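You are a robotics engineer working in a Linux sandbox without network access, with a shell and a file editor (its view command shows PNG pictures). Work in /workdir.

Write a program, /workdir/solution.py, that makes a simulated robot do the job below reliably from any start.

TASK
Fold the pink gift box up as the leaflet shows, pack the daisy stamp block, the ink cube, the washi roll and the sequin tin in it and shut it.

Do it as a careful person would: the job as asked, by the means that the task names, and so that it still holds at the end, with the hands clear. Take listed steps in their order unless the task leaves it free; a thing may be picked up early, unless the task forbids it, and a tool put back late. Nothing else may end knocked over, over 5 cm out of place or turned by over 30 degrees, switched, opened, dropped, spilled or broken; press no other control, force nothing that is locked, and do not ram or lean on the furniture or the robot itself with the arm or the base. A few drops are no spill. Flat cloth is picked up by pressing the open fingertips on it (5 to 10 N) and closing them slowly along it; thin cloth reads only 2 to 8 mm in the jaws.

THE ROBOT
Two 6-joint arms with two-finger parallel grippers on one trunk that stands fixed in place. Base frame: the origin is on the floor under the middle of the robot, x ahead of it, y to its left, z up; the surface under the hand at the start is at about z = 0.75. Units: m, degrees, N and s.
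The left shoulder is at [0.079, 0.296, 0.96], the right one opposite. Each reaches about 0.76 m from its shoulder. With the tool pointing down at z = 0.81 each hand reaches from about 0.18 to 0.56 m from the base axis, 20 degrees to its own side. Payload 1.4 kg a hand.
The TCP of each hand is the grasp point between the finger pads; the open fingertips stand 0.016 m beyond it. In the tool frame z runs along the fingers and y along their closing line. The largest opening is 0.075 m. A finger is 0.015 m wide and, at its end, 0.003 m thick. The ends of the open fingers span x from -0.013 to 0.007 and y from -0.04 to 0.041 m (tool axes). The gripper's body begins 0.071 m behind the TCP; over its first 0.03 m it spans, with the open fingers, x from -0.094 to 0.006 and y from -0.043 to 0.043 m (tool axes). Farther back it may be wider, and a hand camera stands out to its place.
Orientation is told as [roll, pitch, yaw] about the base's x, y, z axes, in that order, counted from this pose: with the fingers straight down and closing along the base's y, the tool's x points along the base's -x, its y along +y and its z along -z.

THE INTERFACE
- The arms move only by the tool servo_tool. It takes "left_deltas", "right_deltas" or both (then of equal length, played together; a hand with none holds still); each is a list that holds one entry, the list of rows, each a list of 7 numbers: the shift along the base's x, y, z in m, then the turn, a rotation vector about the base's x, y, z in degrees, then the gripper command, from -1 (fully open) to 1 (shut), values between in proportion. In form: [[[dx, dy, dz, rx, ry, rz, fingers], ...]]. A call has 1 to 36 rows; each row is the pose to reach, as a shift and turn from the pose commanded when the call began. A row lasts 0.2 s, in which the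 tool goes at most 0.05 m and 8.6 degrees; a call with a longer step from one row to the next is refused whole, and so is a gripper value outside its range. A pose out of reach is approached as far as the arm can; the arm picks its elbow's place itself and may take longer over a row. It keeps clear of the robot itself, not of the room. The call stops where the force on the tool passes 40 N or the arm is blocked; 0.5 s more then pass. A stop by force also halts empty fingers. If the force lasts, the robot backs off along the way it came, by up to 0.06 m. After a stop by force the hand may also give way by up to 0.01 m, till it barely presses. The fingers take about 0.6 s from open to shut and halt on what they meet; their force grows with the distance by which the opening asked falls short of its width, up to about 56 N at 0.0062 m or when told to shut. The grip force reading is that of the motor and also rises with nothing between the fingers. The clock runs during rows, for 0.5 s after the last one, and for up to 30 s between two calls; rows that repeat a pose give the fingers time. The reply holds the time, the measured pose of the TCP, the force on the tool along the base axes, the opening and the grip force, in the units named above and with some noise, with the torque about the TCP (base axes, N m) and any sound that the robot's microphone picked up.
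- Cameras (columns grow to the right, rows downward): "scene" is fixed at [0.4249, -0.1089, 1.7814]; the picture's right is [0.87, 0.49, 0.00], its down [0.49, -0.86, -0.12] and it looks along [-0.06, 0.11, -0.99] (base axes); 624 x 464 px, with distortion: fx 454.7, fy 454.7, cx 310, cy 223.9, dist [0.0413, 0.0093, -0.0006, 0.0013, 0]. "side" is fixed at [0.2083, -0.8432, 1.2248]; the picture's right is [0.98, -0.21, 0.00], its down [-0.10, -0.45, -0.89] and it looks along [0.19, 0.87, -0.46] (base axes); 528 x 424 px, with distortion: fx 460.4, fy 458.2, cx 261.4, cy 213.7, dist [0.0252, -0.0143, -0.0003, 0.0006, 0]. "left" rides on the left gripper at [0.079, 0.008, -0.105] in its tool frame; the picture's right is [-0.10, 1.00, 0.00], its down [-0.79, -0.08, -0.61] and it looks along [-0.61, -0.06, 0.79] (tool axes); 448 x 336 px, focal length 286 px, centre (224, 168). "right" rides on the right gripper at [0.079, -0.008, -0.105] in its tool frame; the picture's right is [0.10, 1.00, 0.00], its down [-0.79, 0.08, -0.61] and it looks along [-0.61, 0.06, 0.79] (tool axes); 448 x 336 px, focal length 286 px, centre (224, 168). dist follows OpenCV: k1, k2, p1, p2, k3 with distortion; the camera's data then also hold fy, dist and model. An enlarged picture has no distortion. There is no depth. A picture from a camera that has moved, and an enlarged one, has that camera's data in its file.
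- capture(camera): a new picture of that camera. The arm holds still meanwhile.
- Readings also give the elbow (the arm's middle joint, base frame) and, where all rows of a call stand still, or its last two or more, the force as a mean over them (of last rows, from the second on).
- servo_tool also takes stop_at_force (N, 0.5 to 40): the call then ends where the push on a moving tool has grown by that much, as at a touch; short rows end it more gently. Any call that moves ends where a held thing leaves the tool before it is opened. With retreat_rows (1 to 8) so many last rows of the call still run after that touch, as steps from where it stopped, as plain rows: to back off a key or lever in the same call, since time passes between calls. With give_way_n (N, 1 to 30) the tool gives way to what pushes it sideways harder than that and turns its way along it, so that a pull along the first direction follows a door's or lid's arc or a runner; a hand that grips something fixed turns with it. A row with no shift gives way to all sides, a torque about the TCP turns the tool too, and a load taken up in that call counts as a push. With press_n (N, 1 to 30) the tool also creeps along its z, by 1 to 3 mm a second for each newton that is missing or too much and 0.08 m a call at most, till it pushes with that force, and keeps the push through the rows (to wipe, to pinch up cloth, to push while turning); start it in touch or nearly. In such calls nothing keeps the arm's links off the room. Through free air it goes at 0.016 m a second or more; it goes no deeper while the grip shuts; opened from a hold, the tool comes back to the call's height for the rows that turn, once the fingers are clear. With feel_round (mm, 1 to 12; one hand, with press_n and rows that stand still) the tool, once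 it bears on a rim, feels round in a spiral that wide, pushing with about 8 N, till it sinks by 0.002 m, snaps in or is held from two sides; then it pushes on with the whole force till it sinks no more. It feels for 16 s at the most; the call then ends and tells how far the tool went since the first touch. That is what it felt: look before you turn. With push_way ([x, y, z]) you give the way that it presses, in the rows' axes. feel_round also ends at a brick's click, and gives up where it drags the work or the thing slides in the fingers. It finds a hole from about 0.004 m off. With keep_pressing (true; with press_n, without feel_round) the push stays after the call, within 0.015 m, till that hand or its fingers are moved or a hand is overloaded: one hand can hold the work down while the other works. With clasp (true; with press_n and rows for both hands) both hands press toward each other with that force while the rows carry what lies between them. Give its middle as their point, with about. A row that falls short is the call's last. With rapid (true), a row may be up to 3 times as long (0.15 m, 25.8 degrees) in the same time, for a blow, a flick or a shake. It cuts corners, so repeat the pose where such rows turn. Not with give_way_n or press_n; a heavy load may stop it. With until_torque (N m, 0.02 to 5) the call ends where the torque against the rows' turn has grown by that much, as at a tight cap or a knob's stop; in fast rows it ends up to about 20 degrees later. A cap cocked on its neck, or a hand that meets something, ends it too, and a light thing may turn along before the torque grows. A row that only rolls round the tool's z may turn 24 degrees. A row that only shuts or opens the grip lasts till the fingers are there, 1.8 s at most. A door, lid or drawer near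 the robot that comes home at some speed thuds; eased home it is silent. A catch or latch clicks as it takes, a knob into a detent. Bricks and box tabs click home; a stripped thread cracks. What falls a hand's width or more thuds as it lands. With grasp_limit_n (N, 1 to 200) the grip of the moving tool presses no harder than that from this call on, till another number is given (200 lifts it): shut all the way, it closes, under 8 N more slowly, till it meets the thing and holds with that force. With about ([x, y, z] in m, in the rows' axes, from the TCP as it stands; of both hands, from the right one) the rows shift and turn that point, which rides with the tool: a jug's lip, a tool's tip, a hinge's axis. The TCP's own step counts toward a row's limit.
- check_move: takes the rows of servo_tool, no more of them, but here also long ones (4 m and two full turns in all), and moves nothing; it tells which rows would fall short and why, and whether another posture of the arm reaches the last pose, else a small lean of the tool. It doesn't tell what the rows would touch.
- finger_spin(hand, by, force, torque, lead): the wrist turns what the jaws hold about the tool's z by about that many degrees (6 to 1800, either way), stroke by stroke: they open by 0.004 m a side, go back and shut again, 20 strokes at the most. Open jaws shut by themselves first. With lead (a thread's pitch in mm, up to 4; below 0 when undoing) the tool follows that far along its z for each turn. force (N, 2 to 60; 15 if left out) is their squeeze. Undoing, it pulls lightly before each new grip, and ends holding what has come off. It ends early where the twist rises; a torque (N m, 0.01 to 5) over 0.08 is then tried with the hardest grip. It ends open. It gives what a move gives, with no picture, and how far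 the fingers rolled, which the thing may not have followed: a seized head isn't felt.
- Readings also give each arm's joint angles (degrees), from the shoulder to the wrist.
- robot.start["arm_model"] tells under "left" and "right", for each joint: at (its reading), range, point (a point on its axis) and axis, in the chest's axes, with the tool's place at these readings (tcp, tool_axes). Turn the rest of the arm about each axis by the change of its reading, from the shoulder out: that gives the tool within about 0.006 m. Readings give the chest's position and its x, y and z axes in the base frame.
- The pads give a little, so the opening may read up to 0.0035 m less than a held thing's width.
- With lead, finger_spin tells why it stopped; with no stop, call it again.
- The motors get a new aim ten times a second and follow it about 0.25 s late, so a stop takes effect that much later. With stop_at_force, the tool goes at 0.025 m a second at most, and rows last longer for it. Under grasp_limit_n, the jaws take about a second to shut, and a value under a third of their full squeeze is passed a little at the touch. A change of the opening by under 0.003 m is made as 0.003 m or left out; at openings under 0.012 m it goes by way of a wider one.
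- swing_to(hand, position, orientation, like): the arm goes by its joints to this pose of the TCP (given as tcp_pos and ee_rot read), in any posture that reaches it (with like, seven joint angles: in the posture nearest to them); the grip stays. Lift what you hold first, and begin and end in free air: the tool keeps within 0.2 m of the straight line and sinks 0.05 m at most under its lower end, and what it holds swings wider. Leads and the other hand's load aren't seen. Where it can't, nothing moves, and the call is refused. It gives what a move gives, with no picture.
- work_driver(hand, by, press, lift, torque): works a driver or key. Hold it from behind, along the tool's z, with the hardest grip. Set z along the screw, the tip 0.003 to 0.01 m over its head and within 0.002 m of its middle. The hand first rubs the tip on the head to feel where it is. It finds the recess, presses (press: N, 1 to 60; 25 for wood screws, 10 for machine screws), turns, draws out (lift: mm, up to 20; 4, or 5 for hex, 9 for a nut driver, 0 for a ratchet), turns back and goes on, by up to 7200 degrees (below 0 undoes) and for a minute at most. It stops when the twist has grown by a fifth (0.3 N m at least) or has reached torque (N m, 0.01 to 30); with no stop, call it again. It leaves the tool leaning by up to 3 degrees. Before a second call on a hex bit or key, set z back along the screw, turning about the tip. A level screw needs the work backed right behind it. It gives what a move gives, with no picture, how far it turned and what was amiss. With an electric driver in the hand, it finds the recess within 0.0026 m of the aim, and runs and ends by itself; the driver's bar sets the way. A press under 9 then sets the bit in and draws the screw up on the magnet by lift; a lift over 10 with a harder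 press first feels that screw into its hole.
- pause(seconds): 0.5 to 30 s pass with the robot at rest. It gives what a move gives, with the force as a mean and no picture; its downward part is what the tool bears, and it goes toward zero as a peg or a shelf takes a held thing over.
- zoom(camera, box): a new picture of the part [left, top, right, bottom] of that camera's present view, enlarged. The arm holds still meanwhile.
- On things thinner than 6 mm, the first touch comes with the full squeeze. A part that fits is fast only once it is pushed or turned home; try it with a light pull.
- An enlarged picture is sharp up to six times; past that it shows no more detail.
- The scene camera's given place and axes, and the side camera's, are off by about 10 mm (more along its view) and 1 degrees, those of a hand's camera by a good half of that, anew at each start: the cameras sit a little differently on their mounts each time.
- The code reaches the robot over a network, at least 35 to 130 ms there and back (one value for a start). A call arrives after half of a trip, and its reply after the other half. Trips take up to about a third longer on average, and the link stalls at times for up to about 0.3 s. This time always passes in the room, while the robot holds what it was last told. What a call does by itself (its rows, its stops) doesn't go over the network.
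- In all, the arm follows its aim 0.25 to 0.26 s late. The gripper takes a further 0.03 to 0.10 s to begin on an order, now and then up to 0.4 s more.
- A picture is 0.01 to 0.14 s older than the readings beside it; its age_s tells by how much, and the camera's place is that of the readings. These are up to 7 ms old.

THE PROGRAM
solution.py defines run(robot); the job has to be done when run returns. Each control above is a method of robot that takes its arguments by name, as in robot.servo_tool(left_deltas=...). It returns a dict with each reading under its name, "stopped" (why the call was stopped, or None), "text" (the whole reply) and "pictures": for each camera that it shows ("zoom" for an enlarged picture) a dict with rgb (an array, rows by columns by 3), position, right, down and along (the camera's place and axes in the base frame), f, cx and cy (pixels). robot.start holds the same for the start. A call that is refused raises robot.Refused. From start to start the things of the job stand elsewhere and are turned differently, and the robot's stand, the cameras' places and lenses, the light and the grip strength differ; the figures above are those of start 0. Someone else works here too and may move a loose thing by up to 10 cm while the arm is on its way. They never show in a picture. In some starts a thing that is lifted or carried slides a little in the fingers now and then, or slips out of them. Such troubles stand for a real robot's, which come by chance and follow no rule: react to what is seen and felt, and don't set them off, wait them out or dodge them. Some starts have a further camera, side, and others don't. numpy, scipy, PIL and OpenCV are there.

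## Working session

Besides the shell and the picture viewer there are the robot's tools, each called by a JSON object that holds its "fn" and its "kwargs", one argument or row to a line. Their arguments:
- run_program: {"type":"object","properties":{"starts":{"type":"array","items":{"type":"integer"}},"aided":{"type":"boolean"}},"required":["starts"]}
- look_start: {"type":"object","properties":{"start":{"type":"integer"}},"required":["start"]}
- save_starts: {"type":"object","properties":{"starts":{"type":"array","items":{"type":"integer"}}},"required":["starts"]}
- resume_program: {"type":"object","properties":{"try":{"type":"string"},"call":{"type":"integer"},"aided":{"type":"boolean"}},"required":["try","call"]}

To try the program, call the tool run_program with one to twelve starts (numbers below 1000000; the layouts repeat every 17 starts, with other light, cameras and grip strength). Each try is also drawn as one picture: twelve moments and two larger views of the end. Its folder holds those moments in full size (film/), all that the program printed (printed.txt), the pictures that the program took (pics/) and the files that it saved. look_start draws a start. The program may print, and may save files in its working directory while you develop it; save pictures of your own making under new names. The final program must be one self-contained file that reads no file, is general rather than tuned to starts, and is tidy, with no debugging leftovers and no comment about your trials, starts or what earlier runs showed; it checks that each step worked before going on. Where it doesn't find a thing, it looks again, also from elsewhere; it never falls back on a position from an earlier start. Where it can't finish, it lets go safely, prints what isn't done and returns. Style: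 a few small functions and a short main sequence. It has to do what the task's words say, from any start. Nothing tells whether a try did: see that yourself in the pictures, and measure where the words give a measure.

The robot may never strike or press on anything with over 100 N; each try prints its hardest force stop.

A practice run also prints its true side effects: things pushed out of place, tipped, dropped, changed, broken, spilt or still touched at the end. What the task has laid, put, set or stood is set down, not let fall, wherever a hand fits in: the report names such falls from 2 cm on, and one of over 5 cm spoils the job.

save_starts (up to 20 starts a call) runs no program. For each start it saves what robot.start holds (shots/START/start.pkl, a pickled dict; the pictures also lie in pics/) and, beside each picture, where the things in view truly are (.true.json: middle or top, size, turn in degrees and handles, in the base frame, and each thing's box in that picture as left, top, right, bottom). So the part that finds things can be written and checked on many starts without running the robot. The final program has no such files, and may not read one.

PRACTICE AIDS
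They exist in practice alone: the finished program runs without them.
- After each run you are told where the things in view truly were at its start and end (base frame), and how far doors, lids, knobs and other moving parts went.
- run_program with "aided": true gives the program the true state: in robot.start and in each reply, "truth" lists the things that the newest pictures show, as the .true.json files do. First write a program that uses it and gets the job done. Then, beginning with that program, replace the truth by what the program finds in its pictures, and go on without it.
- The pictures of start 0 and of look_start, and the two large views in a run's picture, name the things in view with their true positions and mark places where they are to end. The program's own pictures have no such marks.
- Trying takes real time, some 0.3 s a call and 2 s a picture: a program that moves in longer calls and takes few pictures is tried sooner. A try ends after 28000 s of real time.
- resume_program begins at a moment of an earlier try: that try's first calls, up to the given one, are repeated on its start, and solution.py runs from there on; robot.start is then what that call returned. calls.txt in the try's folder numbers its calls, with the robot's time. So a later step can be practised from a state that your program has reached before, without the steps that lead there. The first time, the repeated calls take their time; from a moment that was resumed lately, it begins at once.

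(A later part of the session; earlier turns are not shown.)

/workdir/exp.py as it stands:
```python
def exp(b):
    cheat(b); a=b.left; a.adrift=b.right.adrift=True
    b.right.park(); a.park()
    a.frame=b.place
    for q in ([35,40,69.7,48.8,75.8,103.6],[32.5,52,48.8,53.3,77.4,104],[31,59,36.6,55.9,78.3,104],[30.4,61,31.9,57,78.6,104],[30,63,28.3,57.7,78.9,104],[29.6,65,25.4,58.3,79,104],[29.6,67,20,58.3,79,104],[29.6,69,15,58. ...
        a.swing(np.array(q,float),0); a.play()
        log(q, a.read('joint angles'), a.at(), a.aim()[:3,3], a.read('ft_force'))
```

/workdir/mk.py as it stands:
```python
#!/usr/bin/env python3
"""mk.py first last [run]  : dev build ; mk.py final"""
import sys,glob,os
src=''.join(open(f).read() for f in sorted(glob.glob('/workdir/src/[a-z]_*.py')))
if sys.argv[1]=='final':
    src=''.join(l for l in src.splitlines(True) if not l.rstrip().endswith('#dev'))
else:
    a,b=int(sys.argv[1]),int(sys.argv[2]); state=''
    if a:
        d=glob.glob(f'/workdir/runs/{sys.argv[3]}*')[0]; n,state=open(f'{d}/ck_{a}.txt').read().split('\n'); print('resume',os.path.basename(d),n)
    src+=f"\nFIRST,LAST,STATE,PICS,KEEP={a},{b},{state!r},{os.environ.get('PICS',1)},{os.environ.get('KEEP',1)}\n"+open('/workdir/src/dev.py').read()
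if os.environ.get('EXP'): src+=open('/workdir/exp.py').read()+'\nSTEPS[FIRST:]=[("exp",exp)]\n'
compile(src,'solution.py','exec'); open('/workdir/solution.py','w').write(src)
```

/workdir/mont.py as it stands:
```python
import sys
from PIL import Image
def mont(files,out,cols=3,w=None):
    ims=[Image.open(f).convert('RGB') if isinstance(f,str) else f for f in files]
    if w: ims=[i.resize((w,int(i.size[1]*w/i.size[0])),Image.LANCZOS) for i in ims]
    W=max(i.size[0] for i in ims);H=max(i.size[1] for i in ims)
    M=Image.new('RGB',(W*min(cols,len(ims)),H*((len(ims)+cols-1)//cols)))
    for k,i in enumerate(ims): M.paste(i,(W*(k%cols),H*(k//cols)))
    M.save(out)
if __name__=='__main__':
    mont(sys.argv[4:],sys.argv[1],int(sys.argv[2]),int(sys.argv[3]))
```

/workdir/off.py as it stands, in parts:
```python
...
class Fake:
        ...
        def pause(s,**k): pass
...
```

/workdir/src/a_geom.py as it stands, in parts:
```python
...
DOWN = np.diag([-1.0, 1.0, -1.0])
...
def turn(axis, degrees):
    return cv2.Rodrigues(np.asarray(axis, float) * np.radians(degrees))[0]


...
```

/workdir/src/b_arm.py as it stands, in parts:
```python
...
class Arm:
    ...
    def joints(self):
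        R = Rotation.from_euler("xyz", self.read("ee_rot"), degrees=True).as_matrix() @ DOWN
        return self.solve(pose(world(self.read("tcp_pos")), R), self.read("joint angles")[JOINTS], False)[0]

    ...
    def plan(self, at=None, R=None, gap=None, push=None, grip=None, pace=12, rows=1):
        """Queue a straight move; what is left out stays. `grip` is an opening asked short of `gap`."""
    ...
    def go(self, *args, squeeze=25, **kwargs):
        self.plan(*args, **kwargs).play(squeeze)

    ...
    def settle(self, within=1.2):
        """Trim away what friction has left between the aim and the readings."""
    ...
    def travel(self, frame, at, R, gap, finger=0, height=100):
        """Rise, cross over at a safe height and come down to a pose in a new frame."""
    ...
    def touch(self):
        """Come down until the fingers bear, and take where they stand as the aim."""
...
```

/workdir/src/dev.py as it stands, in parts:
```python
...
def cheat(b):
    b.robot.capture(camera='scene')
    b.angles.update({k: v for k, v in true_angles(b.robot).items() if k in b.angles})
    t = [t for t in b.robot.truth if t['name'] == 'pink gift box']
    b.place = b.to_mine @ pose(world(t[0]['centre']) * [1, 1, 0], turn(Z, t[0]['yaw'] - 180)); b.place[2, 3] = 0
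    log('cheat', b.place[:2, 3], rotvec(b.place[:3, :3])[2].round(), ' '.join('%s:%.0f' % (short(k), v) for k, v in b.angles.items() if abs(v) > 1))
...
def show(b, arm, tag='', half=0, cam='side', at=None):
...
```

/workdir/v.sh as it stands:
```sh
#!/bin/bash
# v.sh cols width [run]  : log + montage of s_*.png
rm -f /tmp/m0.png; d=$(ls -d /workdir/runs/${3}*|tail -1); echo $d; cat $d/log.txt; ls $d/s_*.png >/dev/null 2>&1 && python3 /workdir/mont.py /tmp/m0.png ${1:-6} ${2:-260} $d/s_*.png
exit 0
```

```bash
cd /workdir && cat src/d_eye.py src/e_steps.py src/dev.py
```

```text
# ---------------------------------------------------------------- seeing

class View:
    """A picture, with the place of its camera and maps for finding the card's edges."""

    def __init__(self, picture, camera):
        self.rgb, self.camera = picture["rgb"], camera
        self.focal, self.centre = picture["f"], np.array([picture["cx"], picture["cy"]])
        r, g, b = cv2.GaussianBlur(self.rgb.astype(np.float32), (0, 0), 0.7).transpose(2, 0, 1)
        self.tint = 0.65 * r + 0.35 * b - g
        self.pink = self.tint / (g + 20)
        dark = cv2.morphologyEx(np.uint8(r < 62), cv2.MORPH_OPEN, np.ones((7, 7)))
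        self.clear = 1 - cv2.dilate(dark, np.ones((9, 9))).astype(np.float32)

    def pixels(self, points):
        """Where points given in the camera's frame appear."""
        return points[..., :2] / np.maximum(points[..., 2:], 1) * self.focal + self.centre

    def nearest_edges(self, pixels, normals, reach):
        """How far along each normal the pink ends; nan where it does not."""
        t = np.arange(-reach - 3, reach + 3.1, 0.5)
        line = pixels[:, None] + normals[:, None] * t[:, None]
        tint, pink, clear = (sample(image, line) for image in (self.tint, self.pink, self.clear))
        drop = 1 - (0.6 * tint[:, 8:-4] + 0.4 * tint[:, 10:-2]) / np.maximum(tint[:, 2:-10], 1)
        slope = tint[:, 4:-8] - tint[:, 8:-4]
        good = (slope >= np.roll(slope, 1, 1)) & (slope > np.roll(slope, -1, 1)) & (slope > 2)
        good &= (pink[:, :-12] > 0.1) & (clear[:, 6:-6] + clear[:, 12:] > 1.99) & (drop > 0.3)
        merit = good * (1 + np.minimum(drop, 0.8) - 0.5 * abs(t[6:-6]) / reach)
        near = merit.argmax(1)[:, None] + np.arange(3, 9)
        weight = np.take_along_axis(np.maximum(-np.diff(tint), 1e-6), near, 1)
        return np.where(good.any(1), (weight * t[near]).sum(1) / weight.sum(1) + 0.25, np.nan)


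def sample(image, pixels):
    return cv2.remap(image, np.float32(pixels - 0.5), None, cv2.INTER_LINEAR)


def on_rim(poses, offset=0):
    """The rim points on the faces that the camera sees; poses and points are in its frame."""
    facing = -np.sign((poses[:, :3, 2] * poses[:, :3, 3]).sum(1))
    points = RIM + offset + HALF_CARD * facing[RIM_PANEL, None] * Z
    return np.einsum("nij,nj->ni", poses[RIM_PANEL, :3, :3], points) + poses[RIM_PANEL, :3, 3]


def card_depth(poses, points):
    """At what fraction of the way to each point the line of sight first meets card."""
    depth = np.full(len(points), np.inf)
    for back, panel in zip(inv(poses), PANELS.values()):
        rays = points @ back[:3, :3].T
        t = (np.sign(back[2, 3]) * HALF_CARD - back[2, 3]) / (rays[:, 2] + 1e-9)
        met = (t > 0) & inside(panel[3], back[:3, 3] + rays * t[:, None])
        depth[met] = np.minimum(depth, t)[met]
    return depth


def measure_edges(view, poses, reach):
    """The rim points that should show as an edge: number, pixel, normal, offset of the edge seen."""
    points, outer = on_rim(poses), on_rim(poses, 4 * RIM_NORMAL)
    pixels = view.pixels(points)
    normals = (view.pixels(on_rim(poses, np.cross(Z, RIM_NORMAL))) - pixels) @ [[0, -1], [1, 0]]
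    normals /= norm(normals, axis=1)[:, None] + 1e-9
    width = ((view.pixels(outer) - pixels) * normals).sum(1)
    normals *= np.sign(width)[:, None]
    cut_shows = RIM_CUT & (((outer - points) * points).sum(1) < -norm(points, axis=1))
    shown = (card_depth(poses, points) > 1 - 2 / norm(points, axis=1)) & (points[:, 2] > 30)
    shown &= (cut_shows | np.isinf(card_depth(poses, outer))) & (abs(width) > 0.5)
    shown = np.flatnonzero(shown & (sample(view.clear, pixels[None])[0] > 0.99))
    offsets = view.nearest_edges(pixels[shown], normals[shown], reach) if len(shown) else np.zeros(0)
    return shown, pixels[shown], normals[shown], offsets


def fit_edges(views, model, spread, x, reaches):
    """Fit x so that model(x), the panel poses in each view's frame, lies on the edges seen.

    Returns x, its remaining uncertainty, and the edges met less half of those missed.
    """
    for reach in reaches:
        now, moved = model(x), [model(x + 0.01 * e) for e in np.eye(len(x))]
        J, offsets = [], []
        for k, view in enumerate(views):
            shown, pixels, normals, offset = measure_edges(view, now[k], reach)
            J.append([((view.pixels(on_rim(m[k])[shown]) - pixels) * normals).sum(1) * 100 for m in moved])
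            offsets.append(offset)
        J, offsets, step = np.hstack(J).T, np.nan_to_num(np.hstack(offsets), nan=1e4), 0 * x
        for sharpness in range(2, 8):
            weight = (2 / reach / (1 + ((offsets - J @ step) * sharpness / reach) ** 2)) ** 2
            known = J.T @ (J * weight[:, None]) + np.diag(spread ** -2.0)
            step = np.linalg.solve(known, J.T @ (weight * offsets) - x / spread ** 2)
        x = x + step
    met = abs(offsets - J @ step) < 1.5
    return x, np.sqrt(np.diag(inv(known))), met.sum() - 0.5 * (~met).sum()


CELL = 4
GRID = np.stack(np.meshgrid(np.arange(0, 900, CELL), np.arange(-800, 600, CELL), [0], indexing="ij"), -1)[:, :, 0]


def from_above(view, image, height):
    return sample(image, view.pixels(apply(inv(view.camera), GRID + height * Z)))


class Bench:
    """The robot's arms and cameras, and what is known of the box."""

    def __init__(self, robot):
        self.robot, self.left, self.right = robot, Arm(robot, "left"), Arm(robot, "right")
        self.scene, self.scene_fix = robot.start["pictures"]["scene"], np.eye(4)
        self.place, self.angles = np.eye(4), dict.fromkeys(PANELS, 0.0)

    def scene_view(self, points=None):
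        """An undistorted picture from the scene camera, enlarged to the given points."""
        size = np.array(self.scene["rgb"].shape[1::-1])
        corners = np.array([0 * size, size])
        if points is not None:
            whole = View(self.scene, self.scene_fix @ stated_pose(self.scene))
            pixels = whole.pixels(apply(inv(whole.camera), points))
            corners = np.clip([pixels.min(0) - 25, pixels.max(0) + 25], [[0], [40]], [size - 40, size])
        picture = self.robot.zoom(camera="scene", box=corners.astype(int).ravel().tolist())["pictures"]["zoom"]
        return View(picture, self.scene_fix @ stated_pose(picture))

    def hand_view(self, arm):
        picture = self.robot.capture(camera=arm.name)["pictures"][arm.name]
        q = arm.solve(stated_pose(picture) @ inv(arm.mount), arm.q, False)[0]
        view = View(picture, arm.true_camera(q, arm.way, arm.errors))
        view.posture = q, arm.way
        return view

    def crease(self, name):
        """A frame on a panel's crease: x points into the parent panel, z out of its inner face."""
        parent, out, distance, _ = PANELS[name]
        T = panel_poses(self.place, self.angles)[list(PANELS).index(parent)]
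        return T @ pose(distance * out, np.c_[-out, np.cross(out, Z), Z])

    def look(self, arm, guesses=({},), loose=()):
        """Measure where the box lies and how far the guessed and the loose creases are folded."""
        views = [self.scene_view(on_rim(panel_poses(self.place, self.angles))), self.hand_view(arm)]
        names = [*guesses[0], *loose]
        spread = np.r_[20, 20, 8, [15] * len(names), [1.5] * 3, [0.3] * 3, 1, 1]
        keep('look', views=[(v.rgb, v.focal, v.centre, v.camera) for v in views], place=self.place, angles=dict(self.angles), guesses=guesses, loose=loose, truth=self.robot.truth)  #dev

        def unpack(x, guess):
            angles = {**self.angles, **guess}
            angles.update({name: angles[name] + change for name, change in zip(names, x[3:])})
            return self.place @ pose((x[0], x[1], 0), turn(Z, x[2])), angles

        def attempt(guess):
            def model(x):
                poses = panel_poses(*unpack(x, guess))
                return [inv(views[0].camera @ pose((*x[-2:], 0))) @ poses,
                        inv(views[1].camera @ nudge(x[-8:-2])) @ poses]
            return *fit_edges(views, model, spread, 0 * spread, (30, 20, 12, 7, 4, 3)), guess

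        x, doubt, score, guess = max(map(attempt, guesses), key=lambda result: result[2])
        if score < 60:
            raise Stuck("the box is not seen as it should be")
        self.place, self.angles = unpack(x, guess)
        report(self, names, score, x, doubt)  #dev


def find_blank(bench):
    """Find the flat blank from above, and true the scene camera up on it."""
    view = bench.scene_view()
    seen = np.float32(from_above(view, view.pink, 3) > 0.15)
    seen -= 0.5 * from_above(view, view.clear, 3)
    patch = GRID[:175, :175] - GRID[87, 87]
    matches = []
    for yaw in range(-180, 180, 4):
        points = patch.reshape(-1, 3) @ turn(Z, yaw)
        shape = np.any([inside(panel[3], points) for panel in PANELS.values()], 0)
        overlap = cv2.filter2D(seen, -1, np.float32(shape).reshape(175, 175), borderType=cv2.BORDER_CONSTANT)
        matches.append((overlap.max(), yaw, overlap.argmax()))
    _, yaw, cell = max(matches)
    rough = pose(GRID.reshape(-1, 3)[cell], turn(Z, yaw))
    view = bench.scene_view(apply(rough, RIM))

    def place(x):
        return rough @ pose((x[0], x[1], 0), turn(Z, x[2]))

    x, _, score = fit_edges([view], lambda x: [inv(view.camera @ nudge(x[3:])) @ panel_poses(place(x), bench.angles)],
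                            np.r_[50, 50, 20, 10, 10, 20, 1, 1, 0.5], np.zeros(9), (20, 12, 7, 4, 3, 3))
    log('blank', place(x)[:2, 3], yaw, x, score)  #dev
    if score < 150:
        raise Stuck("the flat box was not found")
    bench.place, bench.scene_fix = place(x), view.camera @ nudge(x[3:]) @ inv(view.camera) @ bench.scene_fix


def true_mount(views, mount):
    """Where the camera sits on the hand, from where it sees the corners of the open fingertips."""
    corners = np.array([[6.4, -38.7, 15], [6.4, 38.7, 15]])
    red = np.float32(np.percentile([view.rgb[..., 0] for view in views], 60, axis=0))
    window = np.stack(np.meshgrid(np.arange(-35, 35, 0.25), np.arange(-45, 45, 0.25)), -1)

    def expected(x):
        return views[0].pixels(apply(inv(pose(x[:3], turn(Z, x[3])) @ mount), corners))

    seen = []
    for pixel in expected(np.zeros(4)):
        patch = sample(red, pixel + window)
        parts = cv2.connectedComponents(np.uint8(patch < (patch[-1].min() + np.median(patch[:40])) / 2))[1]
        finger = parts == parts[-1, patch[-1].argmin()]
        top = finger.any(1).argmax()
        seen.append(pixel + [window[top, finger[top + 6], 0].mean(), window[top, 0, 1]])
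    x = least_squares(lambda x: (expected(x) - seen).ravel(), np.zeros(4)).x
    log('mount', x)  #dev
    return pose(x[:3], turn(Z, x[3])) @ mount


def calibrate(bench, arm, viewpoints):
    """Learn from views of the flat blank how far the arm's readings are off."""
    flat, views = panel_poses(bench.place, bench.angles), []
    for at, R in viewpoints:
        arm.travel(np.eye(4), at, R, 75, height=90)
        views.append(bench.hand_view(arm))
    arm.mount = true_mount(views, arm.mount)

    def refit(errors, count, reaches):
        def model(x):
            return [inv(arm.true_camera(*view.posture, x)) @ flat for view in views[:count]]
        errors, _, score = fit_edges(views[:count], model, ERROR_SPREAD, errors, reaches)
        return score, tuple(errors)

    wrist_errors = [np.r_[0, 0, 0, a, b, np.zeros(19)] for a in (-5, 0, 5) for b in (-4, 0, 4)]
    score, errors = max(refit(errors, 2, (40, 30, 20, 12, 7, 4)) for errors in wrist_errors)
    for count in range(3, len(views) + 1):
        score, errors = refit(np.array(errors), count, (25, 12, 6, 3))
        log(score, end=' ')  #dev
    log('cal', arm.name, np.array(errors))  #dev
    if score < 70 * len(views):
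        raise Stuck(f"the {arm.name} hand could not be trued up")
    arm.errors = np.array(errors)


# ---------------------------------------------------------------- the job

def viewpoints(bench, arm, targets):
    """Hand poses, varied in all joints, from which its camera looks at points of the blank."""
    for k, (out, sideways, spin) in enumerate([(10, 0, 0), (15, -20, 50), (20, 0, 90), (5, 25, 40),
                                               (-10, 0, 0), (15, 20, -50), (20, 0, -90), (5, -25, -40)]):
        target = apply(bench.place, (0, targets[k % len(targets)], 0))
        dx, dy, _ = target - arm.points[0]
        for more in range(0, 40, 5):
            R = turn(Z, np.degrees(np.arctan2(dy, dx))) @ turn(Y, -out - more) @ turn(X, sideways) @ turn(Z, spin) @ DOWN
            camera, sight = R @ (82, 0, -122) + 100 * Z, R @ (-0.5, 0, 0.87)
            at = target - camera + sight * camera[2] / sight[2] + 100 * Z
            if at[0] > 230 and arm.solve(pose(at, R) @ inv(TIPS), arm.home)[1] < 1:
                yield at, R
                break


def prepare(bench):
    bench.left.park()
    bench.right.park()
    find_blank(bench)
    true_box(bench)  #dev
    for arm, targets in ((bench.right, (-130, 60, 90)), (bench.left, (100, 130))):
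        calibrate(bench, arm, viewpoints(bench, arm, targets))
        arm.park()


def stroke(bench, arm, name, length, along, spin, over, roll=40, near=False):
    """Stand one finger on the parent panel, clamp the free edge with the other and roll the hand."""
    def tilted(degrees):
        return turn(Y, degrees) @ turn(Z, spin) @ DOWN

    angle, inner = bench.angles[name], -np.sign(spin)
    flat = angle < 10
    foot = min(70 - length * cos(angle) - HALF_CARD * sin(angle), 5 if near else 0.75 * length)
    arm.travel(bench.crease(name), (foot - 20 * (name == "front" or not flat), along, 10), tilted(-2.8 if flat else 2), 58 if near else 75, inner, height=0 if arm.near else 80)
    arm.go((foot, along, 10), pace=6)
    arm.settle()
    arm.touch()
    show(bench, arm, 'touch')  #dev
    foot = arm.at()[0]

    def span(tilt):
        rise = min(length * sin(angle) + foot * sin(tilt), 0.98 * length)
        return foot * cos(tilt) + np.sqrt(length ** 2 - rise ** 2)

    if flat:
        arm.finger = 0.3 * inner
        if near:
            foot = 1
            arm.go(grip=length + foot, rows=4, squeeze=40)
            show(bench, arm, 'slid')  #dev
            arm.gap = arm.opening()
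        arm.go(push=-22 * Z)
        arm.go(grip=span(0) - 16, rows=4, squeeze=15)
        arm.q, arm.gap, arm.finger = arm.joints(), arm.opening(), inner
    else:
        arm.plan(push=-22 * Z).go(gap=span(0))
    show(bench, arm, 'clamp')  #dev
    for tilt in np.linspace(0, roll, 11)[1:]:
        arm.plan(R=tilted(tilt), gap=span(tilt), grip=span(tilt) - 8)
    arm.play(squeeze=15)
    show(bench, arm, 'roll')  #dev
    if angle > 35 and over:
        arm.go(gap=foot * sin(over) / sin(over - roll), grip=foot * sin(over) / sin(over - roll), rows=6, squeeze=20)
        show(bench, arm, 'shut', 60)  #dev
        if arm.opening() < 28:
            bench.robot.pause(seconds=15)
            show(bench, arm, 'held')  #dev
    arm.go(gap=75, push=-8 * Z)
    arm.plan(push=0 * Z).go((foot, along, 60), tilted(0))
    show(bench, arm, 'off')  #dev


def raise_side(bench, name):
    arm = bench.right
    s = 1 if name == "near side" else -1
    arm.near = False
    for _ in range(5):
        if bench.angles[name] > 82:
            return
        stroke(bench, arm, name, 48, -30 * s, 90 * s, 160)
        arm.near = True
        bench.look(arm, [{name: angle} for angle in range(0, 106, 15)])
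    raise Stuck(f"the {name} would not stand up")


def from_end(sv, tilt=20):
    """The hand closes across the box and leans toward the front (sv = 1) or the back."""
    return turn(X, -tilt * sv) @ turn(Z, -90 * sv) @ DOWN


def hold(bench, arm, at, R, gap=60):
    """Press the card to the table with both open fingertips."""
    arm.travel(bench.place, (*at, 10), R, gap)
    arm.touch()
    arm.go(push=-22 * Z)
    show(bench, arm, 'hold')  #dev


def fold_ear(bench, arm, su, sv, over):
    """Sweep an ear round with one finger and pinch it toward its side wall."""
    out, inward, reach = sv * Y, -su * X, 42
    hinge = np.array([96.5 * su, 83.3 * sv, 16]) + 6 * out
    start = hinge + reach * out - 22 * inward
    R = arm.first_reachable(bench.place, [start - 12 * inward + 50 * Z, hinge + reach * (0.3 * inward - 0.8 * out)],
                            (turn(Y, -lean) @ turn(Z, spin * sv) @ turn(Y, 21) @ DOWN
                             for lean in range(0, 40, 4) for spin in range(90, 60, -5)))
    start -= abs(R[0, 2]) * 25 * inward
    backing = hinge * [1, 1, 3] - 20 * out
    arm.travel(bench.place, start, R, 12, su * sv, height=85)
    arm.settle(2)
    show(bench, arm, 'start %s' % rotvec(R @ DOWN).round())  #dev
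    for angle in np.linspace(0, over, 11):
        tip = hinge + reach * (cos(angle - 2) * out + sin(angle - 2) * inward)
        outside = backing - np.interp(angle, (120, over), (22, 3)) * inward
        arm.plan(tip, gap=abs((tip - outside) @ R[:, 1]),
                 push=1.5 * (cos(min(angle, 90)) * inward - sin(angle) * out), pace=8)
        if round(angle / over * 10) in (10,): arm.play(); show(bench, arm, round(angle), 0)  #dev
    arm.play()
    bench.robot.pause(seconds=10)
    arm.plan(hinge + 5 * out + 45 * inward, gap=70, push=0 * Z).go(hinge + 25 * out + 45 * inward + 55 * Z)
    show(bench, arm, 'off')  #dev


def ears(bench, sv):
    cheat(bench); bench.left.adrift = bench.right.adrift = True  #dev
    arm, other = (bench.left, bench.right)[::sv]
    arm.park()
    carry(bench, bench.right, (-96.5, -20, 25), turn(Z, 90) @ DOWN, pose((395, -220, 0), turn(Z, -12))); cheat(bench)  #dev
    hold(bench, other, (0, -118 * sv), from_end(-sv))
    for su in (-1, 1):
        fold_ear(bench, arm, su, sv, 145)
    arm.park()


def carry(bench, arm, at, R, goal):
    """Take the box by a standing wall and slide it to a new place."""
    arm.travel(bench.place, at, R, 45, height=80)
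    arm.settle(2)
    arm.go(gap=3, grip=0, squeeze=20)
    show(bench, arm, 'took')  #dev
    arm.frame = bench.place = goal
    arm.go(at, R, grip=0, pace=8, squeeze=20)
    arm.plan(gap=45).go(np.add(at, 45 * Z))
    show(bench, arm, 'put')  #dev


def place(bench):
    cheat(bench); bench.left.adrift = bench.right.adrift = True  #dev
    carry(bench, bench.right, (-96.5, -30, 25), turn(Z, 90) @ DOWN, pose((405, -160, 0), turn(Z, -13)))


def lift_front(bench):
    cheat(bench); bench.left.adrift = bench.right.adrift = True  #dev
    bench.right.near = False
    stroke(bench, bench.right, "inner", 45.2, -20, 90, 0, 55, True)
    cheat(bench); bench.right.near = True  #dev
    stroke(bench, bench.right, "inner", 45.2, -20, 90, 0, 45)


def toward(degrees):
    return cos(degrees) * Y + sin(degrees) * Z


def crease_front(bench):
    cheat(bench); bench.right.near = False  #dev
    stroke(bench, bench.right, "inner", 45.2, -12, 90, 160)
    cheat(bench); assert bench.angles['inner'] > 70  #dev
    stroke(bench, bench.right, "front", 56.5, -12, 90, 0, 52)
    cheat(bench); assert bench.angles['front'] > 15  #dev


def lean(degrees):
    return turn(X, -degrees) @ turn(Y, -24) @ DOWN


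def roll_front(bench):
    arm, hinge = bench.left, 86.5 * Y + HALF_CARD * Z
    hold(bench, bench.right, (-25, -35), turn(X, 22) @ DOWN, 4)
    cheat(bench)  #dev
    arm.travel(bench.place, (0, 165, 25), lean(50), 70, 1)
    arm.plan((0, 150, 12)).go((0, 120, 12), pace=8)
    arm.settle(2)
    show(bench, arm, 'under', 80)  #dev
    for front in (45, 60, 72, 82):
        arm.go(hinge + 36 * toward(front) + 3 * toward(front - 90), push=front / 25 * toward(front + 90))
        arm.insist((-1, -7, -3), (1, 0, 5))
        show(bench, arm, (front, (arm.push @ arm.frame[:3, :3]).round().tolist()))  #dev
    arm.go(gap=44)
    arm.finger = -1
    show(bench, arm, 'over', 80)  #dev
    for over, tilt, clear in ((185, 26, 3), (198, 15, 7), (211, 6, 7), (225, 0, 6)):
        at = hinge + 54 * toward(88) + 34 * toward(over) + HALF_CARD * toward(over - 90)
        arm.go(at, lean(tilt), clear + (90 - at[1]) / cos(tilt), push=None if over > 185 else -3 * Z)
        arm.insist((-1, -2, -20), (1, 3, 0))
        show(bench, arm, (over, (arm.push @ arm.frame[:3, :3]).round().tolist()), 80 * (over in (198, 225)))  #dev
    arm.go(push=-12 * Z)
    show(bench, arm, 'pushed')  #dev
    arm.go(grip=0, rows=5, squeeze=25)
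    show(bench, arm, 'squeezed')  #dev


def latch(bench):
    arm = bench.left
    arm.finger, arm.gap, arm.q = 0, 10, arm.joints()
    for squeeze in (10, 16, 24):
        arm.go(gap=14, push=0 * Z)
        arm.go((0, 83, 28), push=5 * Z)
        show(bench, arm, 'up')  #dev
        arm.go(grip=0, rows=3, squeeze=squeeze)
        for push in (15, 25, 33):
            arm.go(grip=0, push=-push * Z, squeeze=squeeze)
            show(bench, arm, (squeeze, push))  #dev
    arm.go(gap=40)
    arm.go(push=0 * Z)
    show(bench, arm, 'open', 80)  #dev


STEPS = [("prepare", prepare), ("near", lambda b: raise_side(b, "near side")), ("far", lambda b: raise_side(b, "far side")), ("place", place), ("lift", lift_front), ("back ears", lambda b: ears(b, -1)), ("front ears", lambda b: ears(b, 1)), ("crease", crease_front), ("front", roll_front), ("latch", latch)]
import pickle, time, base64, zlib, traceback
_log = open('log.txt', 'w'); _rows = open('rows.txt', 'w'); _t0 = time.time(); _kept = [0]
np.set_printoptions(linewidth=220, suppress=True, precision=1)
def log(*a, **k): print(*a, file=_log, flush=True, **k)
def keep(name, **data):
    _kept[0] += 1
    if KEEP: pickle.dump(data, open('%s_%03d.pkl' % (name, _kept[0]), 'wb'))
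def remarks(r):
    extra = [l for l in r['text'].split('\n') if not l.startswith(('time', 'left_', 'right_', 'chest', 'stops so far', 'left joints', 'right joints'))]
    if extra: log('TEXT', extra)
def short(n): return ''.join(w[0] for w in n.split()) if ' ' in n else n
def true_angles(robot):
    out = {}
    for t in robot.truth:
        if 'now' in t:
            n = t['name'].replace('pink gift box ', '').replace('right', 'near').replace('left', 'far').replace('lid ', '').replace(' wall', '').replace('wall ', '')
            out[n] = t['now']
    return out
def true_box(b):
    t = [t for t in b.robot.truth if t['name'] == 'pink gift box']
    if not t: return None
    T = pose(world(t[0]['centre']) - 1.5 * Z, turn(Z, t[0]['yaw'] - 180))
    if not hasattr(b, 'to_mine'): b.to_mine = b.place @ inv(T)
    d = between(np.eye(4), inv(b.place) @ b.to_mine @ T)
    return np.r_[d[[0, 1, 2, 5]], t[0]['tilt']].round().astype(int)
def cheat(b):
    b.robot.capture(camera='scene')
    b.angles.update({k: v for k, v in true_angles(b.robot).items() if k in b.angles})
    t = [t for t in b.robot.truth if t['name'] == 'pink gift box']
    b.place = b.to_mine @ pose(world(t[0]['centre']) * [1, 1, 0], turn(Z, t[0]['yaw'] - 180)); b.place[2, 3] = 0
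    log('cheat', b.place[:2, 3], rotvec(b.place[:3, :3])[2].round(), ' '.join('%s:%.0f' % (short(k), v) for k, v in b.angles.items() if abs(v) > 1))
def report(b, names, score, x, doubt):
    ta = true_angles(b.robot)
    log('  look', b.place[:2, 3].round(), round(rotvec(b.place[:3, :3])[2], 1), 'sc', int(score), 'off', true_box(b), ' '.join('%s %.0f(%s)' % (short(n), b.angles[n], ta.get(n, '?')) for n in names))
def show(b, arm, tag='', half=0, cam='side', at=None):
    p = arm.at(); F = arm.frame[:3, :3].T
    if half and PICS:
        c = b.robot.cams.get(cam) or b.robot.cams['scene']; cam = cam if cam in b.robot.cams else 'scene'
        d = apply(inv(stated_pose(c)), apply(arm.frame, p + 10 * Z if at is None else at)); x, y = d[:2] / d[2] * c['f'] + [c['cx'], c['cy']]; w = half / d[2] * c['f']; H, W = c['shape']
        try: b.robot.zoom(camera=cam, box=[int(max(0, x - w)), int(max(0, y - w * H / W)), int(min(W, x + w)), int(min(H, y + w * H / W))]); _kept[0] += 1; cv2.imwrite('s_%03d.png' % _kept[0], cv2.putText(b.robot.last['pictures']['zoom']['rgb'][..., ::-1].copy(), str(tag), (5, 35), 0, 1.2, (0, 255, 255), 2))
        except b.robot.Refused as e: log(e)
    log(tag, arm.name[0], p.round().astype(int), 'e', (p - arm.aim()[:3, 3]).round().astype(int), 'F', (F @ arm.read('ft_force')).round().astype(int), 'Ty%.1f' % (F @ arm.read('torque'))[1], 'o%.0f/%.0f' % (arm.opening(), arm.read('grasp_force')),
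        'box', true_box(b), ' '.join('%s:%.0f' % (short(k), v) for k, v in sorted(true_angles(b.robot).items()) if abs(v - b.robot.shown.get(k, 0)) > 0.9))
    b.robot.shown.update({k: v for k, v in true_angles(b.robot).items() if abs(v - b.robot.shown.get(k, 0)) > 0.9})
class Spy:
    def __init__(s, robot):
        s.r = robot; s.start = robot.start; s.Refused = robot.Refused; s.n = 0; s.truth = robot.start.get('truth', []); s.shown = {}
        s.cams = {k: {**{a: b for a, b in v.items() if a != 'rgb'}, 'shape': v['rgb'].shape[:2]} for k, v in robot.start.get('pictures', {}).items()}
    def __getattr__(s, k):
        def f(**a):
            s.n += 1; prev = s.__dict__.get('last', {}); s.last = getattr(s.r, k)(**a)
            if k == 'servo_tool':
                h = 'left' if 'left_deltas' in a else 'right'
                print(s.n, h, s.last['time'], s.last['stopped'], '\n', np.array(a[h + '_deltas'][0]) * [1e3, 1e3, 1e3, 1, 1, 1, 1], '\n', *[s.last[h + '_' + x] for x in ('tcp_pos', 'ee_rot', 'joint angles', 'ft_force')], file=_rows, flush=True)
            pass; s.truth = s.last.get('truth') or s.truth; s.time = s.last.get('time', s.__dict__.get('time', 0)); return s.last
        return f
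def save(b, i):
    arm = lambda a: {**a.__dict__, 'robot': None, 'reply': {k: v for k, v in a.reply.items() if k.startswith(('left', 'right'))}}
    d = {**b.__dict__, 'robot': (b.robot.n, b.robot.cams), 'left': arm(b.left), 'right': arm(b.right), 'scene': {**b.scene, 'rgb': 0 * b.scene['rgb']}}
    open('ck_%d.txt' % i, 'w').write('%d\n' % b.robot.n + base64.b64encode(zlib.compress(pickle.dumps(d))).decode())
def run(robot):
    robot = Spy(robot)
    if STATE:
        d = pickle.loads(zlib.decompress(base64.b64decode(STATE))); b = Bench.__new__(Bench); b.__dict__.update(d); robot.n, robot.cams = d['robot']; b.robot = robot
        for h in ('left', 'right'): a = Arm.__new__(Arm); a.__dict__.update(d[h]); a.robot = robot; a.low[2] = 30; setattr(b, h, a)
    else: b = Bench(robot)
    for i, (name, step) in list(enumerate(STEPS))[FIRST:LAST + 1]:
        try: step(b)
        except Exception as e: log('FAILED', name, repr(e), traceback.format_exc()[-500:] if not isinstance(e, Stuck) else ''); break
        save(b, i + 1); log('== done', i, name, 'call', robot.n, 'sim', round(robot.time), 'real', round(time.time() - _t0))
```

```bash
cd /workdir && cat off.py && ./v.sh 4 390 050 && ls runs/050*/ && cat shots/9/pics/*scene.true.json | head -c 5000; nproc; free -g
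```

```text
import glob,pickle
exec(''.join(l for f in sorted(glob.glob('/workdir/src/[a-z]_*.py')) for l in open(f) if not l.rstrip().endswith('#dev')))
from PIL import Image
np.set_printoptions(linewidth=200,suppress=True,precision=1)
class Fake:
    def __init__(s,i): s.start=pickle.load(open(f'/workdir/shots/{i}/start.pkl','rb'))
def draw(view,poses,reach=4,z=1):
    im=cv2.resize(view.rgb,None,fx=z,fy=z); sh,px,n,o=measure_edges(view,poses,reach)
    for p,d in zip(px,o): cv2.circle(im,tuple((p*z).astype(int).tolist()),1,(0,255,0) if abs(d)<1.5 else (0,0,255),-1)
    return im
def grid(ims,cols,w=None):
    if w: ims=[cv2.resize(i,(w,int(w*.75)),interpolation=cv2.INTER_AREA) for i in ims]
    ims=ims+[0*ims[0]]*(-len(ims)%cols); Image.fromarray(np.vstack([np.hstack(ims[k:k+cols]) for k in range(0,len(ims),cols)])).save('/tmp/m0.png')
import zlib,base64
def load(run,i):
    d=pickle.loads(zlib.decompress(base64.b64decode(open(glob.glob(f'/workdir/runs/{run}*/ck_{i}.txt')[0]).read().split('\n')[1]))); b=Bench.__new__(Bench); b.__dict__.update(d)
    for h in ('left','right'): a=Arm.__new__(Arm); a.__dict__.update(d[h]); setattr(b,h,a)
    return b
def dry(b):
    """make the bench run without a robot: ideal tracking"""
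    class R:
        def pause(s,**k): pass
    b.robot=R()
    def play(s,*a,**k):
        s.trace=getattr(s,'trace',[])+[r[0] for r in s.rows]; s.rows=[]
    Arm.play=play; Arm.joints=lambda s:s.q.copy(); Arm.opening=lambda s:s.gap
    def touch(s):
        p=s.aim()[:3,3]; p[2]=3; s.go(p)
    Arm.touch=touch
    for a in (b.left,b.right): a.adrift=False; a.low[2]=30; a.robot=b.robot
    return b
/workdir/runs/050_start9
hold r [-27 -32   7] e [-2  3  2] F [ 0  0 25] Ty-0.0 o4/0 box [0 0 0 0 0] fbe:86 ffe:86 fs:82 front:25 inner:89 nbe:88 nfe:78 ns:77 top:1
cheat [ 394.  -224.4] -11.0 front:25 top:1 inner:89 fs:82 ffe:86 fbe:86 ns:77 nfe:78 nbe:88
under l [ -1 121  10] e [-1  1 -2] F [ 2 -2 -3] Ty0.1 o70/0 box [0 0 0 0 0] front:28
(45, [-1.0, 0.0, 3.0]) l [  0 114  21] e [ 0  0 -4] F [ 1  0 -5] Ty-0.0 o70/2 box [0 0 0 0 0] front:42
(60, [-1.0, -2.0, 3.0]) l [  0 111  25] e [ 0  4 -6] F [ 0  3 -5] Ty-0.0 o70/3 box [0 0 0 0 0] front:51
(72, [-0.0, -4.0, 2.0]) l [  0 106  27] e [ 0  6 -8] F [ 1  3 -4] Ty0.0 o70/2 box [0 0 0 0 0] front:60 nfe:80 ns:76
(82, [-0.0, -5.0, 2.0]) l [ -1 100  29] e [-1  5 -8] F [-1  4 -3] Ty-0.1 o70/3 box [0 0 0 0 0] front:72 nfe:84
over l [ 4 60 82] e [ 4 -6 11] F [0 3 2] Ty0.0 o45/1 box [0 0 0 0 0] ffe:98 front:91 inner:83 nfe:98
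(185, [0.0, -2.0, -7.0]) l [ 7 55 60] e [7 0 6] F [-1  2  8] Ty0.1 o43/4 box [0 0 0 0 0] ffe:87 front:77 inner:96 nfe:93 ns:77
(198, [-1.0, 2.0, -5.0]) l [ 8 47 51] e [ 8 -9  5] F [0 0 7] Ty0.0 o42/2 box [0 0 0 0 0] ffe:89 front:88 inner:100 nfe:108 ns:83
(211, [-1.0, 3.0, -0.0]) l [ 4 58 30] e [  4   0 -10] F [ 3 -5  2] Ty0.0 o39/2 box [0 0 0 0 0] fs:86 front:90 inner:130 nfe:90 ns:86 top:9
(225, [-1.0, 3.0, -0.0]) l [ 2 61 34] e [ 2 -3  2] F [-3  0  2] Ty0.0 o33/2 box [0 0 0 0 0] inner:129 top:6
pushed l [ 1 58 23] e [ 1 -6 -9] F [ 0 -1  9] Ty0.0 o33/2 box [0 0 0 0 0] inner:131 top:15
squeezed l [-2 59  5] e [ -2  -4 -27] F [1 0 7] Ty-0.1 o19/21 box [0 0 0 0 0] fs:88 inner:128 ns:88 top:36
== done 8 front call 350 sim 687 real 139
calls.txt
ck_9.txt
film
film.png
log.txt
pics
printed.txt
rows.txt
s_001.png
s_002.png
s_003.png
s_004.png
solution.py
{"time_s": 0.0, "things": [{"name": "pink gift box", "centre": [0.398, -0.153, 0.751], "size": [0.193, 0.173, 0.003], "yaw": -177.0, "tilt": 0, "foot_top_z": [0.75, 0.753], "box": [239, 206, 357, 323]}, {"name": "daisy stamp block", "centre": [0.499, 0.195, 0.768], "size": [0.045, 0.045, 0.02], "yaw": -88.0, "tilt": 0, "foot_top_z": [0.758, 0.778], "box": [432, 185, 462, 214]}, {"name": "pink gift box inside", "top": [0.398, -0.155, 0.753], "size": [0.166, 0.136], "yaw": -177.0}, {"name": "ink cube", "centre": [0.497, 0.115, 0.768], "size": [0.034, 0.034, 0.02], "yaw": -98.0, "tilt": 0, "foot_top_z": [0.758, 0.778], "box": [408, 210, 431, 231]}, {"name": "washi roll", "centre": [0.409, 0.198, 0.768], "size": [0.046, 0.046, 0.02], "yaw": 88.0, "tilt": 0, "foot_top_z": [0.758, 0.778], "box": [409, 160, 431, 181]}, {"name": "sequin tin", "centre": [0.407, 0.118, 0.767], "size": [0.048, 0.048, 0.019], "yaw": -82.0, "tilt": 0, "foot_top_z":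 [0.758, 0.777], "box": [382, 179, 404, 201]}, {"name": "order board", "centre": [0.453, 0.156, 0.754], "size": [0.15, 0.18, 0.008], "yaw": -92.0, "tilt": 0, "foot_top_z": [0.75, 0.758], "box": [368, 150, 470, 247]}, {"name": "pink gift box right front ear", "centre": [0.272, -0.047, 0.751], "handles": [[0.275, -0.024, 0.751]], "moves": "turns", "axis": [1.0, 0.05, 0.0], "pivot": [0.273, -0.077, 0.751], "now": -0.0, "shut_open": [90.0, 0.0], "box": [285, 181, 315, 206]}, {"name": "pink gift box right side", "centre": [0.278, -0.16, 0.751], "moves": "turns", "axis": [-0.05, 1.0, 0.0], "pivot": [0.302, -0.158, 0.751], "now": 0.0, "shut_open": [90.0, 0.0], "box": [226, 195, 297, 255]}, {"name": "pink gift box front wall", "centre": [0.392, -0.043, 0.751], "moves": "turns", "axis": [1.0, 0.05, 0.0], "pivot": [0.394, -0.067, 0.751], "now": -0.0, "shut_open": [90.0, 0.0], "box": [298, 193, 372, 269]}, {"name": "pink gift box wall top", "centre": [0.391, -0.015, 0.751], "moves": "turns", "axis": [1.0, 0.05, 0.0], "pivot": [0.391, -0.019, 0.751], "now": -0.0, "shut_open": [90.0, 0.0], "box": [314, 192, 373, 253]}, {"name": "pink gift box inner wall", "centre": [0.389, 0.012, 0.751], "handles": [[0.389, 0.027, 0.751]], "moves": "turns", "axis": [1.0, 0.05, 0.0], "pivot": [0.391, -0.012, 0.751], "now": 0.0, "shut_open": [90.0, 0.0], "box": [317, 181, 387, 251]}, {"name": "pink gift box right back ear", "centre": [0.284, -0.27, 0.751], "handles": [[0.289, -0.29, 0.751]], "moves": "turns", "axis": [-1.0, -0.05, 0.0], "pivot": [0.282, -0.243, 0.751], "now": 0.0, "shut_open": [90.0, 0.0], "box": [210, 240, 239, 270]}, {"name": "pink gift box back wall", "centre": [0.404, -0.264, 0.751], "moves": "turns", "axis": [-1.0, -0.05, 0.0], "pivot": [0.403, -0.24, 0.751], "now": -0.0, "shut_open":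 [90.0, 0.0], "box": [221, 256, 297, 339]}, {"name": "pink gift box left front ear", "centre": [0.513, -0.035, 0.751], "handles": [[0.502, -0.012, 0.751]], "moves": "turns", "axis": [1.0, 0.05, 0.0], "pivot": [0.515, -0.064, 0.751], "now": -0.0, "shut_open": [90.0, 0.0], "box": [356, 253, 387, 285]}, {"name": "pink gift box left side", "centre": [0.519, -0.147, 0.751], "moves": "turns", "axis": [0.05, -1.0, 0.0], "pivot": [0.495, -0.148, 0.751], "now": 0.0, "shut_open": [90.0, 0.0], "box": [298, 270, 371, 340]}]}2
               total        used        free      shared  buff/cache   available
Mem:               3           0           3           0           0           3
Swap:              0           0           0
```

View /tmp/m0.png

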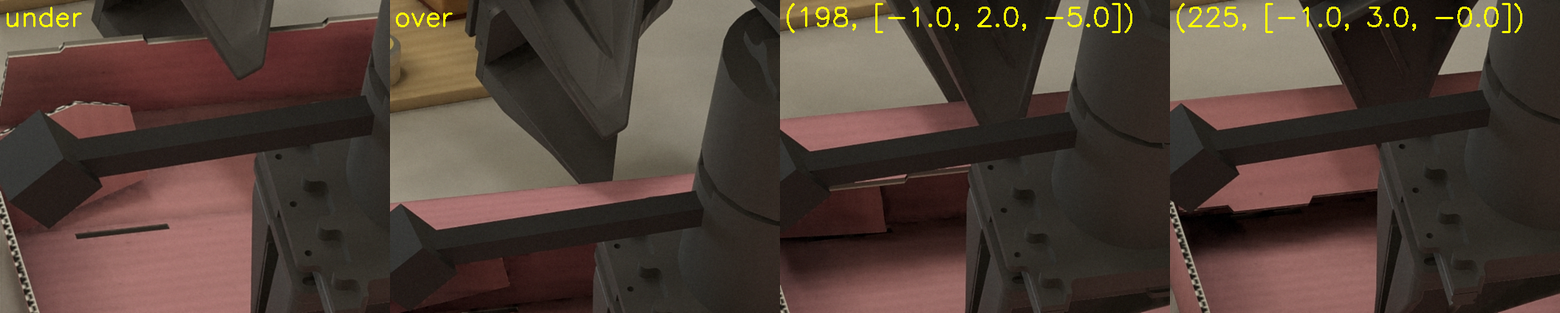

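```bash
cd /workdir && ./mk.py 9 9 050
```

```text
resume 050_start9 350
```

{"fn": "resume_program", "kwargs": {
  "try": "050_start9",
  "call": 350,
  "aided": true
}}

```text
start 9: the program ran to its end; ended at 706 s after 14 calls; force stops 1, the hardest at 42 N; side effects: kit box is still touched; kit box inner is still touched; picture: runs/051_start9/film.png
truly, at the start (base frame, m): pink gift box middle [0.398, -0.153, 0.751], turned -177.0 degrees; daisy stamp block middle [0.499, 0.195, 0.768], turned -88.0 degrees; pink gift box inside top [0.398, -0.155, 0.753], turned -177.0 degrees; ink cube middle [0.497, 0.115, 0.768], turned -98.0 degrees; washi roll middle [0.409, 0.198, 0.768], turned 88.0 degrees; sequin tin middle [0.407, 0.118, 0.767], turned -82.0 degrees; order board middle [0.453, 0.156, 0.754], turned -92.0 degrees; pink gift box right front ear middle [0.272, -0.047, 0.751], turned to -0.0 degrees (shut 90.0, open 0.0); pink gift box right side middle [0.278, -0.16, 0.751], turned to 0.0 degrees (shut 90.0, open 0.0); pink gift box front wall middle [0.392, -0.043, 0.751], turned to -0.0 degrees (shut 90.0, open 0.0); pink gift box wall top middle [0.391, -0.015, 0.751], turned to -0.0 degrees (shut 90.0, open 0.0); pink gift box inner wall middle [0.389, 0.012, 0.751], turned to 0.0 degrees (shut 90.0, open 0.0); pink gift box right back ear middle [0.284, -0.27, 0.751], turned to 0.0 degrees (shut 90.0, open 0.0); pink gift box back wall middle [0.404, -0.264, 0.751], turned to -0.0 degrees (shut 90.0, open 0.0); pink gift box left front ear middle [0.513, -0.035, 0.751], turned to -0.0 degrees (shut 90.0, open 0.0); pink gift box left side middle [0.519, -0.147, 0.751], turned to 0.0 degrees (shut 90.0, open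 0.0)
truly, at the end (base frame, m): pink gift box middle [0.395, -0.204, 0.751], turned 167.0 degrees; daisy stamp block middle [0.499, 0.195, 0.768], turned -88.0 degrees; pink gift box inside top [0.395, -0.206, 0.753], turned 167.0 degrees; ink cube middle [0.497, 0.115, 0.768], turned -98.0 degrees; washi roll middle [0.409, 0.198, 0.768], turned 88.0 degrees; sequin tin middle [0.407, 0.118, 0.767], turned -82.0 degrees; pink gift box front wall middle [0.414, -0.12, 0.776], turned to 90.5 degrees (shut 90.0, open 0.0); pink gift box inner wall middle [0.412, -0.127, 0.78], turned to 120.4 degrees (shut 90.0, open 0.0); pink gift box wall top middle [0.413, -0.123, 0.801], turned to 55.7 degrees (shut 90.0, open 0.0); pink gift box back wall middle [0.371, -0.313, 0.752], turned to 0.0 degrees (shut 90.0, open 0.0); pink gift box right front ear middle [0.347, -0.108, 0.776], turned to 89.9 degrees (shut 90.0, open 0.0); pink gift box right back ear middle [0.308, -0.271, 0.776], turned to 87.8 degrees (shut 90.0, open 0.0); pink gift box left back ear middle [0.445, -0.303, 0.776], turned to 85.6 degrees (shut 90.0, open 0.0); pink gift box left front ear middle [0.479, -0.138, 0.776], turned to 89.9 degrees (shut 90.0, open 0.0); pink gift box right side middle [0.3, -0.183, 0.776], turned to 88.1 degrees (shut 90.0, open 0.0); pink gift box left side middle [0.49, -0.226, 0.776], turned to 88.1 degrees (shut 90.0, open 0.0)
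truly, parts that move: pink gift box right front ear turns from 90 (shut) to 0 (open) degrees: -0 at the start, -0 to 108.9 on the way, 89.9 at the end; pink gift box right side turns from 90 (shut) to 0 (open) degrees: 0 at the start, 0 to 88.2 on the way, 88.1 at the end; pink gift box front wall turns from 90 (shut) to 0 (open) degrees: -0 at the start, -0 to 91.4 on the way, 90.5 at the end; pink gift box wall top turns from 90 (shut) to 0 (open) degrees: -0 at the start, -0 to 59.5 on the way, 55.7 at the end; pink gift box inner wall turns from 90 (shut) to 0 (open) degrees: 0 at the start, 0 to 131.4 on the way, 120.4 at the end; pink gift box right back ear turns from 90 (shut) to 0 (open) degrees: 0 at the start, 0 to 88.1 on the way, 87.8 at the end; pink gift box back wall turns from 90 (shut) to 0 (open) degrees: -0 at the start, -0 to 10.9 on the way, 0 at the end; pink gift box left front ear turns from 90 (shut) to 0 (open) degrees: -0 at the start, -0 to 97.5 on the way, 89.9 at the end
```

```bash
cd /workdir && ./v.sh 4 390
```

```text
/workdir/runs/051_start9
TEXT ['stopped in row 4 (left hand): the held thing left the tool; the commanded pose is now the measured one']
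up l [ 1 81 32] e [ 1 -2  4] F [ 1 -1 -3] Ty0.0 o14/4 box [ 1  0  5 -1  3] back:3 fbe:86 ffe:90 fs:88 front:90 inner:122 nbe:88 nfe:90 ns:88 top:45
(10, 15) l [-7 85 22] e [-7  2 -6] F [0 1 9] Ty0.0 o12/6 box [-8  7  0 -1  0] back:-0 top:51
(10, 25) l [-11  86   7] e [-11   3 -21] F [ 1 -1 16] Ty-0.2 o10/7 box [-10  10   0  -1   0] inner:121 top:57
(10, 33) l [-11  84   6] e [-11   1 -22] F [ 3 -2 24] Ty-0.1 o10/8 box [-10  10   0  -1   0] 
up l [-7 94 30] e [-7 11  2] F [ 1 -2 -2] Ty0.1 o15/4 box [-5 15 12 -3  8] back:8 top:51
(16, 15) l [-17  98   9] e [-17  15 -19] F [-1  2  6] Ty-0.2 o10/19 box [-15  19   0  -2   0] back:0 top:58
(16, 25) l [-15  95   9] e [-15  12 -19] F [ 0 -2 17] Ty-0.3 o10/19 box [-15  19   0  -2   0] inner:120 top:59
(16, 33) l [-15  92   7] e [-15   9 -21] F [ 5 -3 25] Ty-0.2 o10/18 box [-15  19   0  -2   0] 
TEXT ['stopped in row 2 (left hand): the force on the tool passed its limit at 42 N (the readings are from after the stop); the commanded pose is now the measured one']
FAILED latch Stuck('the left arm was held up') 
```

```bash
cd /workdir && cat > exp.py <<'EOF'
def exp(b):
    arm = b.left
    arm.finger, arm.gap, arm.q = 0, 19, arm.joints()
    arm.go(gap=32, push=0 * Z)
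    arm.go((0, 76, 26), turn(Y, -24) @ DOWN)
    show(b, arm, 'up')
    arm.go((-45, 78, 24))
    show(b, arm, 'along')
    arm.go((-45, 83, 24), gap=10, grip=0, rows=3, squeeze=30)
    show(b, arm, 'squeezed')
    cheat(b)
    r = b.right
    r.travel(b.place, (70, 0, 100), turn(Z, 90) @ DOWN, 20)
    r.go((70, 80, 68))
    r.settle()
    show(b, r, 'above', 100)
    r.touch()
    show(b, r, 'touch', 60)
    for p in (10, 17, 24, 30):
        r.go(push=-p * Z)
        show(b, r, p, 60 * (p == 30))
    b.robot.pause(seconds=5)
    show(b, r, 'held')
    r.plan(push=0 * Z).go((70, 60, 100))
    show(b, r, 'off')
    arm.go(gap=60)
    show(b, arm, 'open', 100)
EOF
EXP=1 ./mk.py 9 9 050
```

```text
resume 050_start9 350
```

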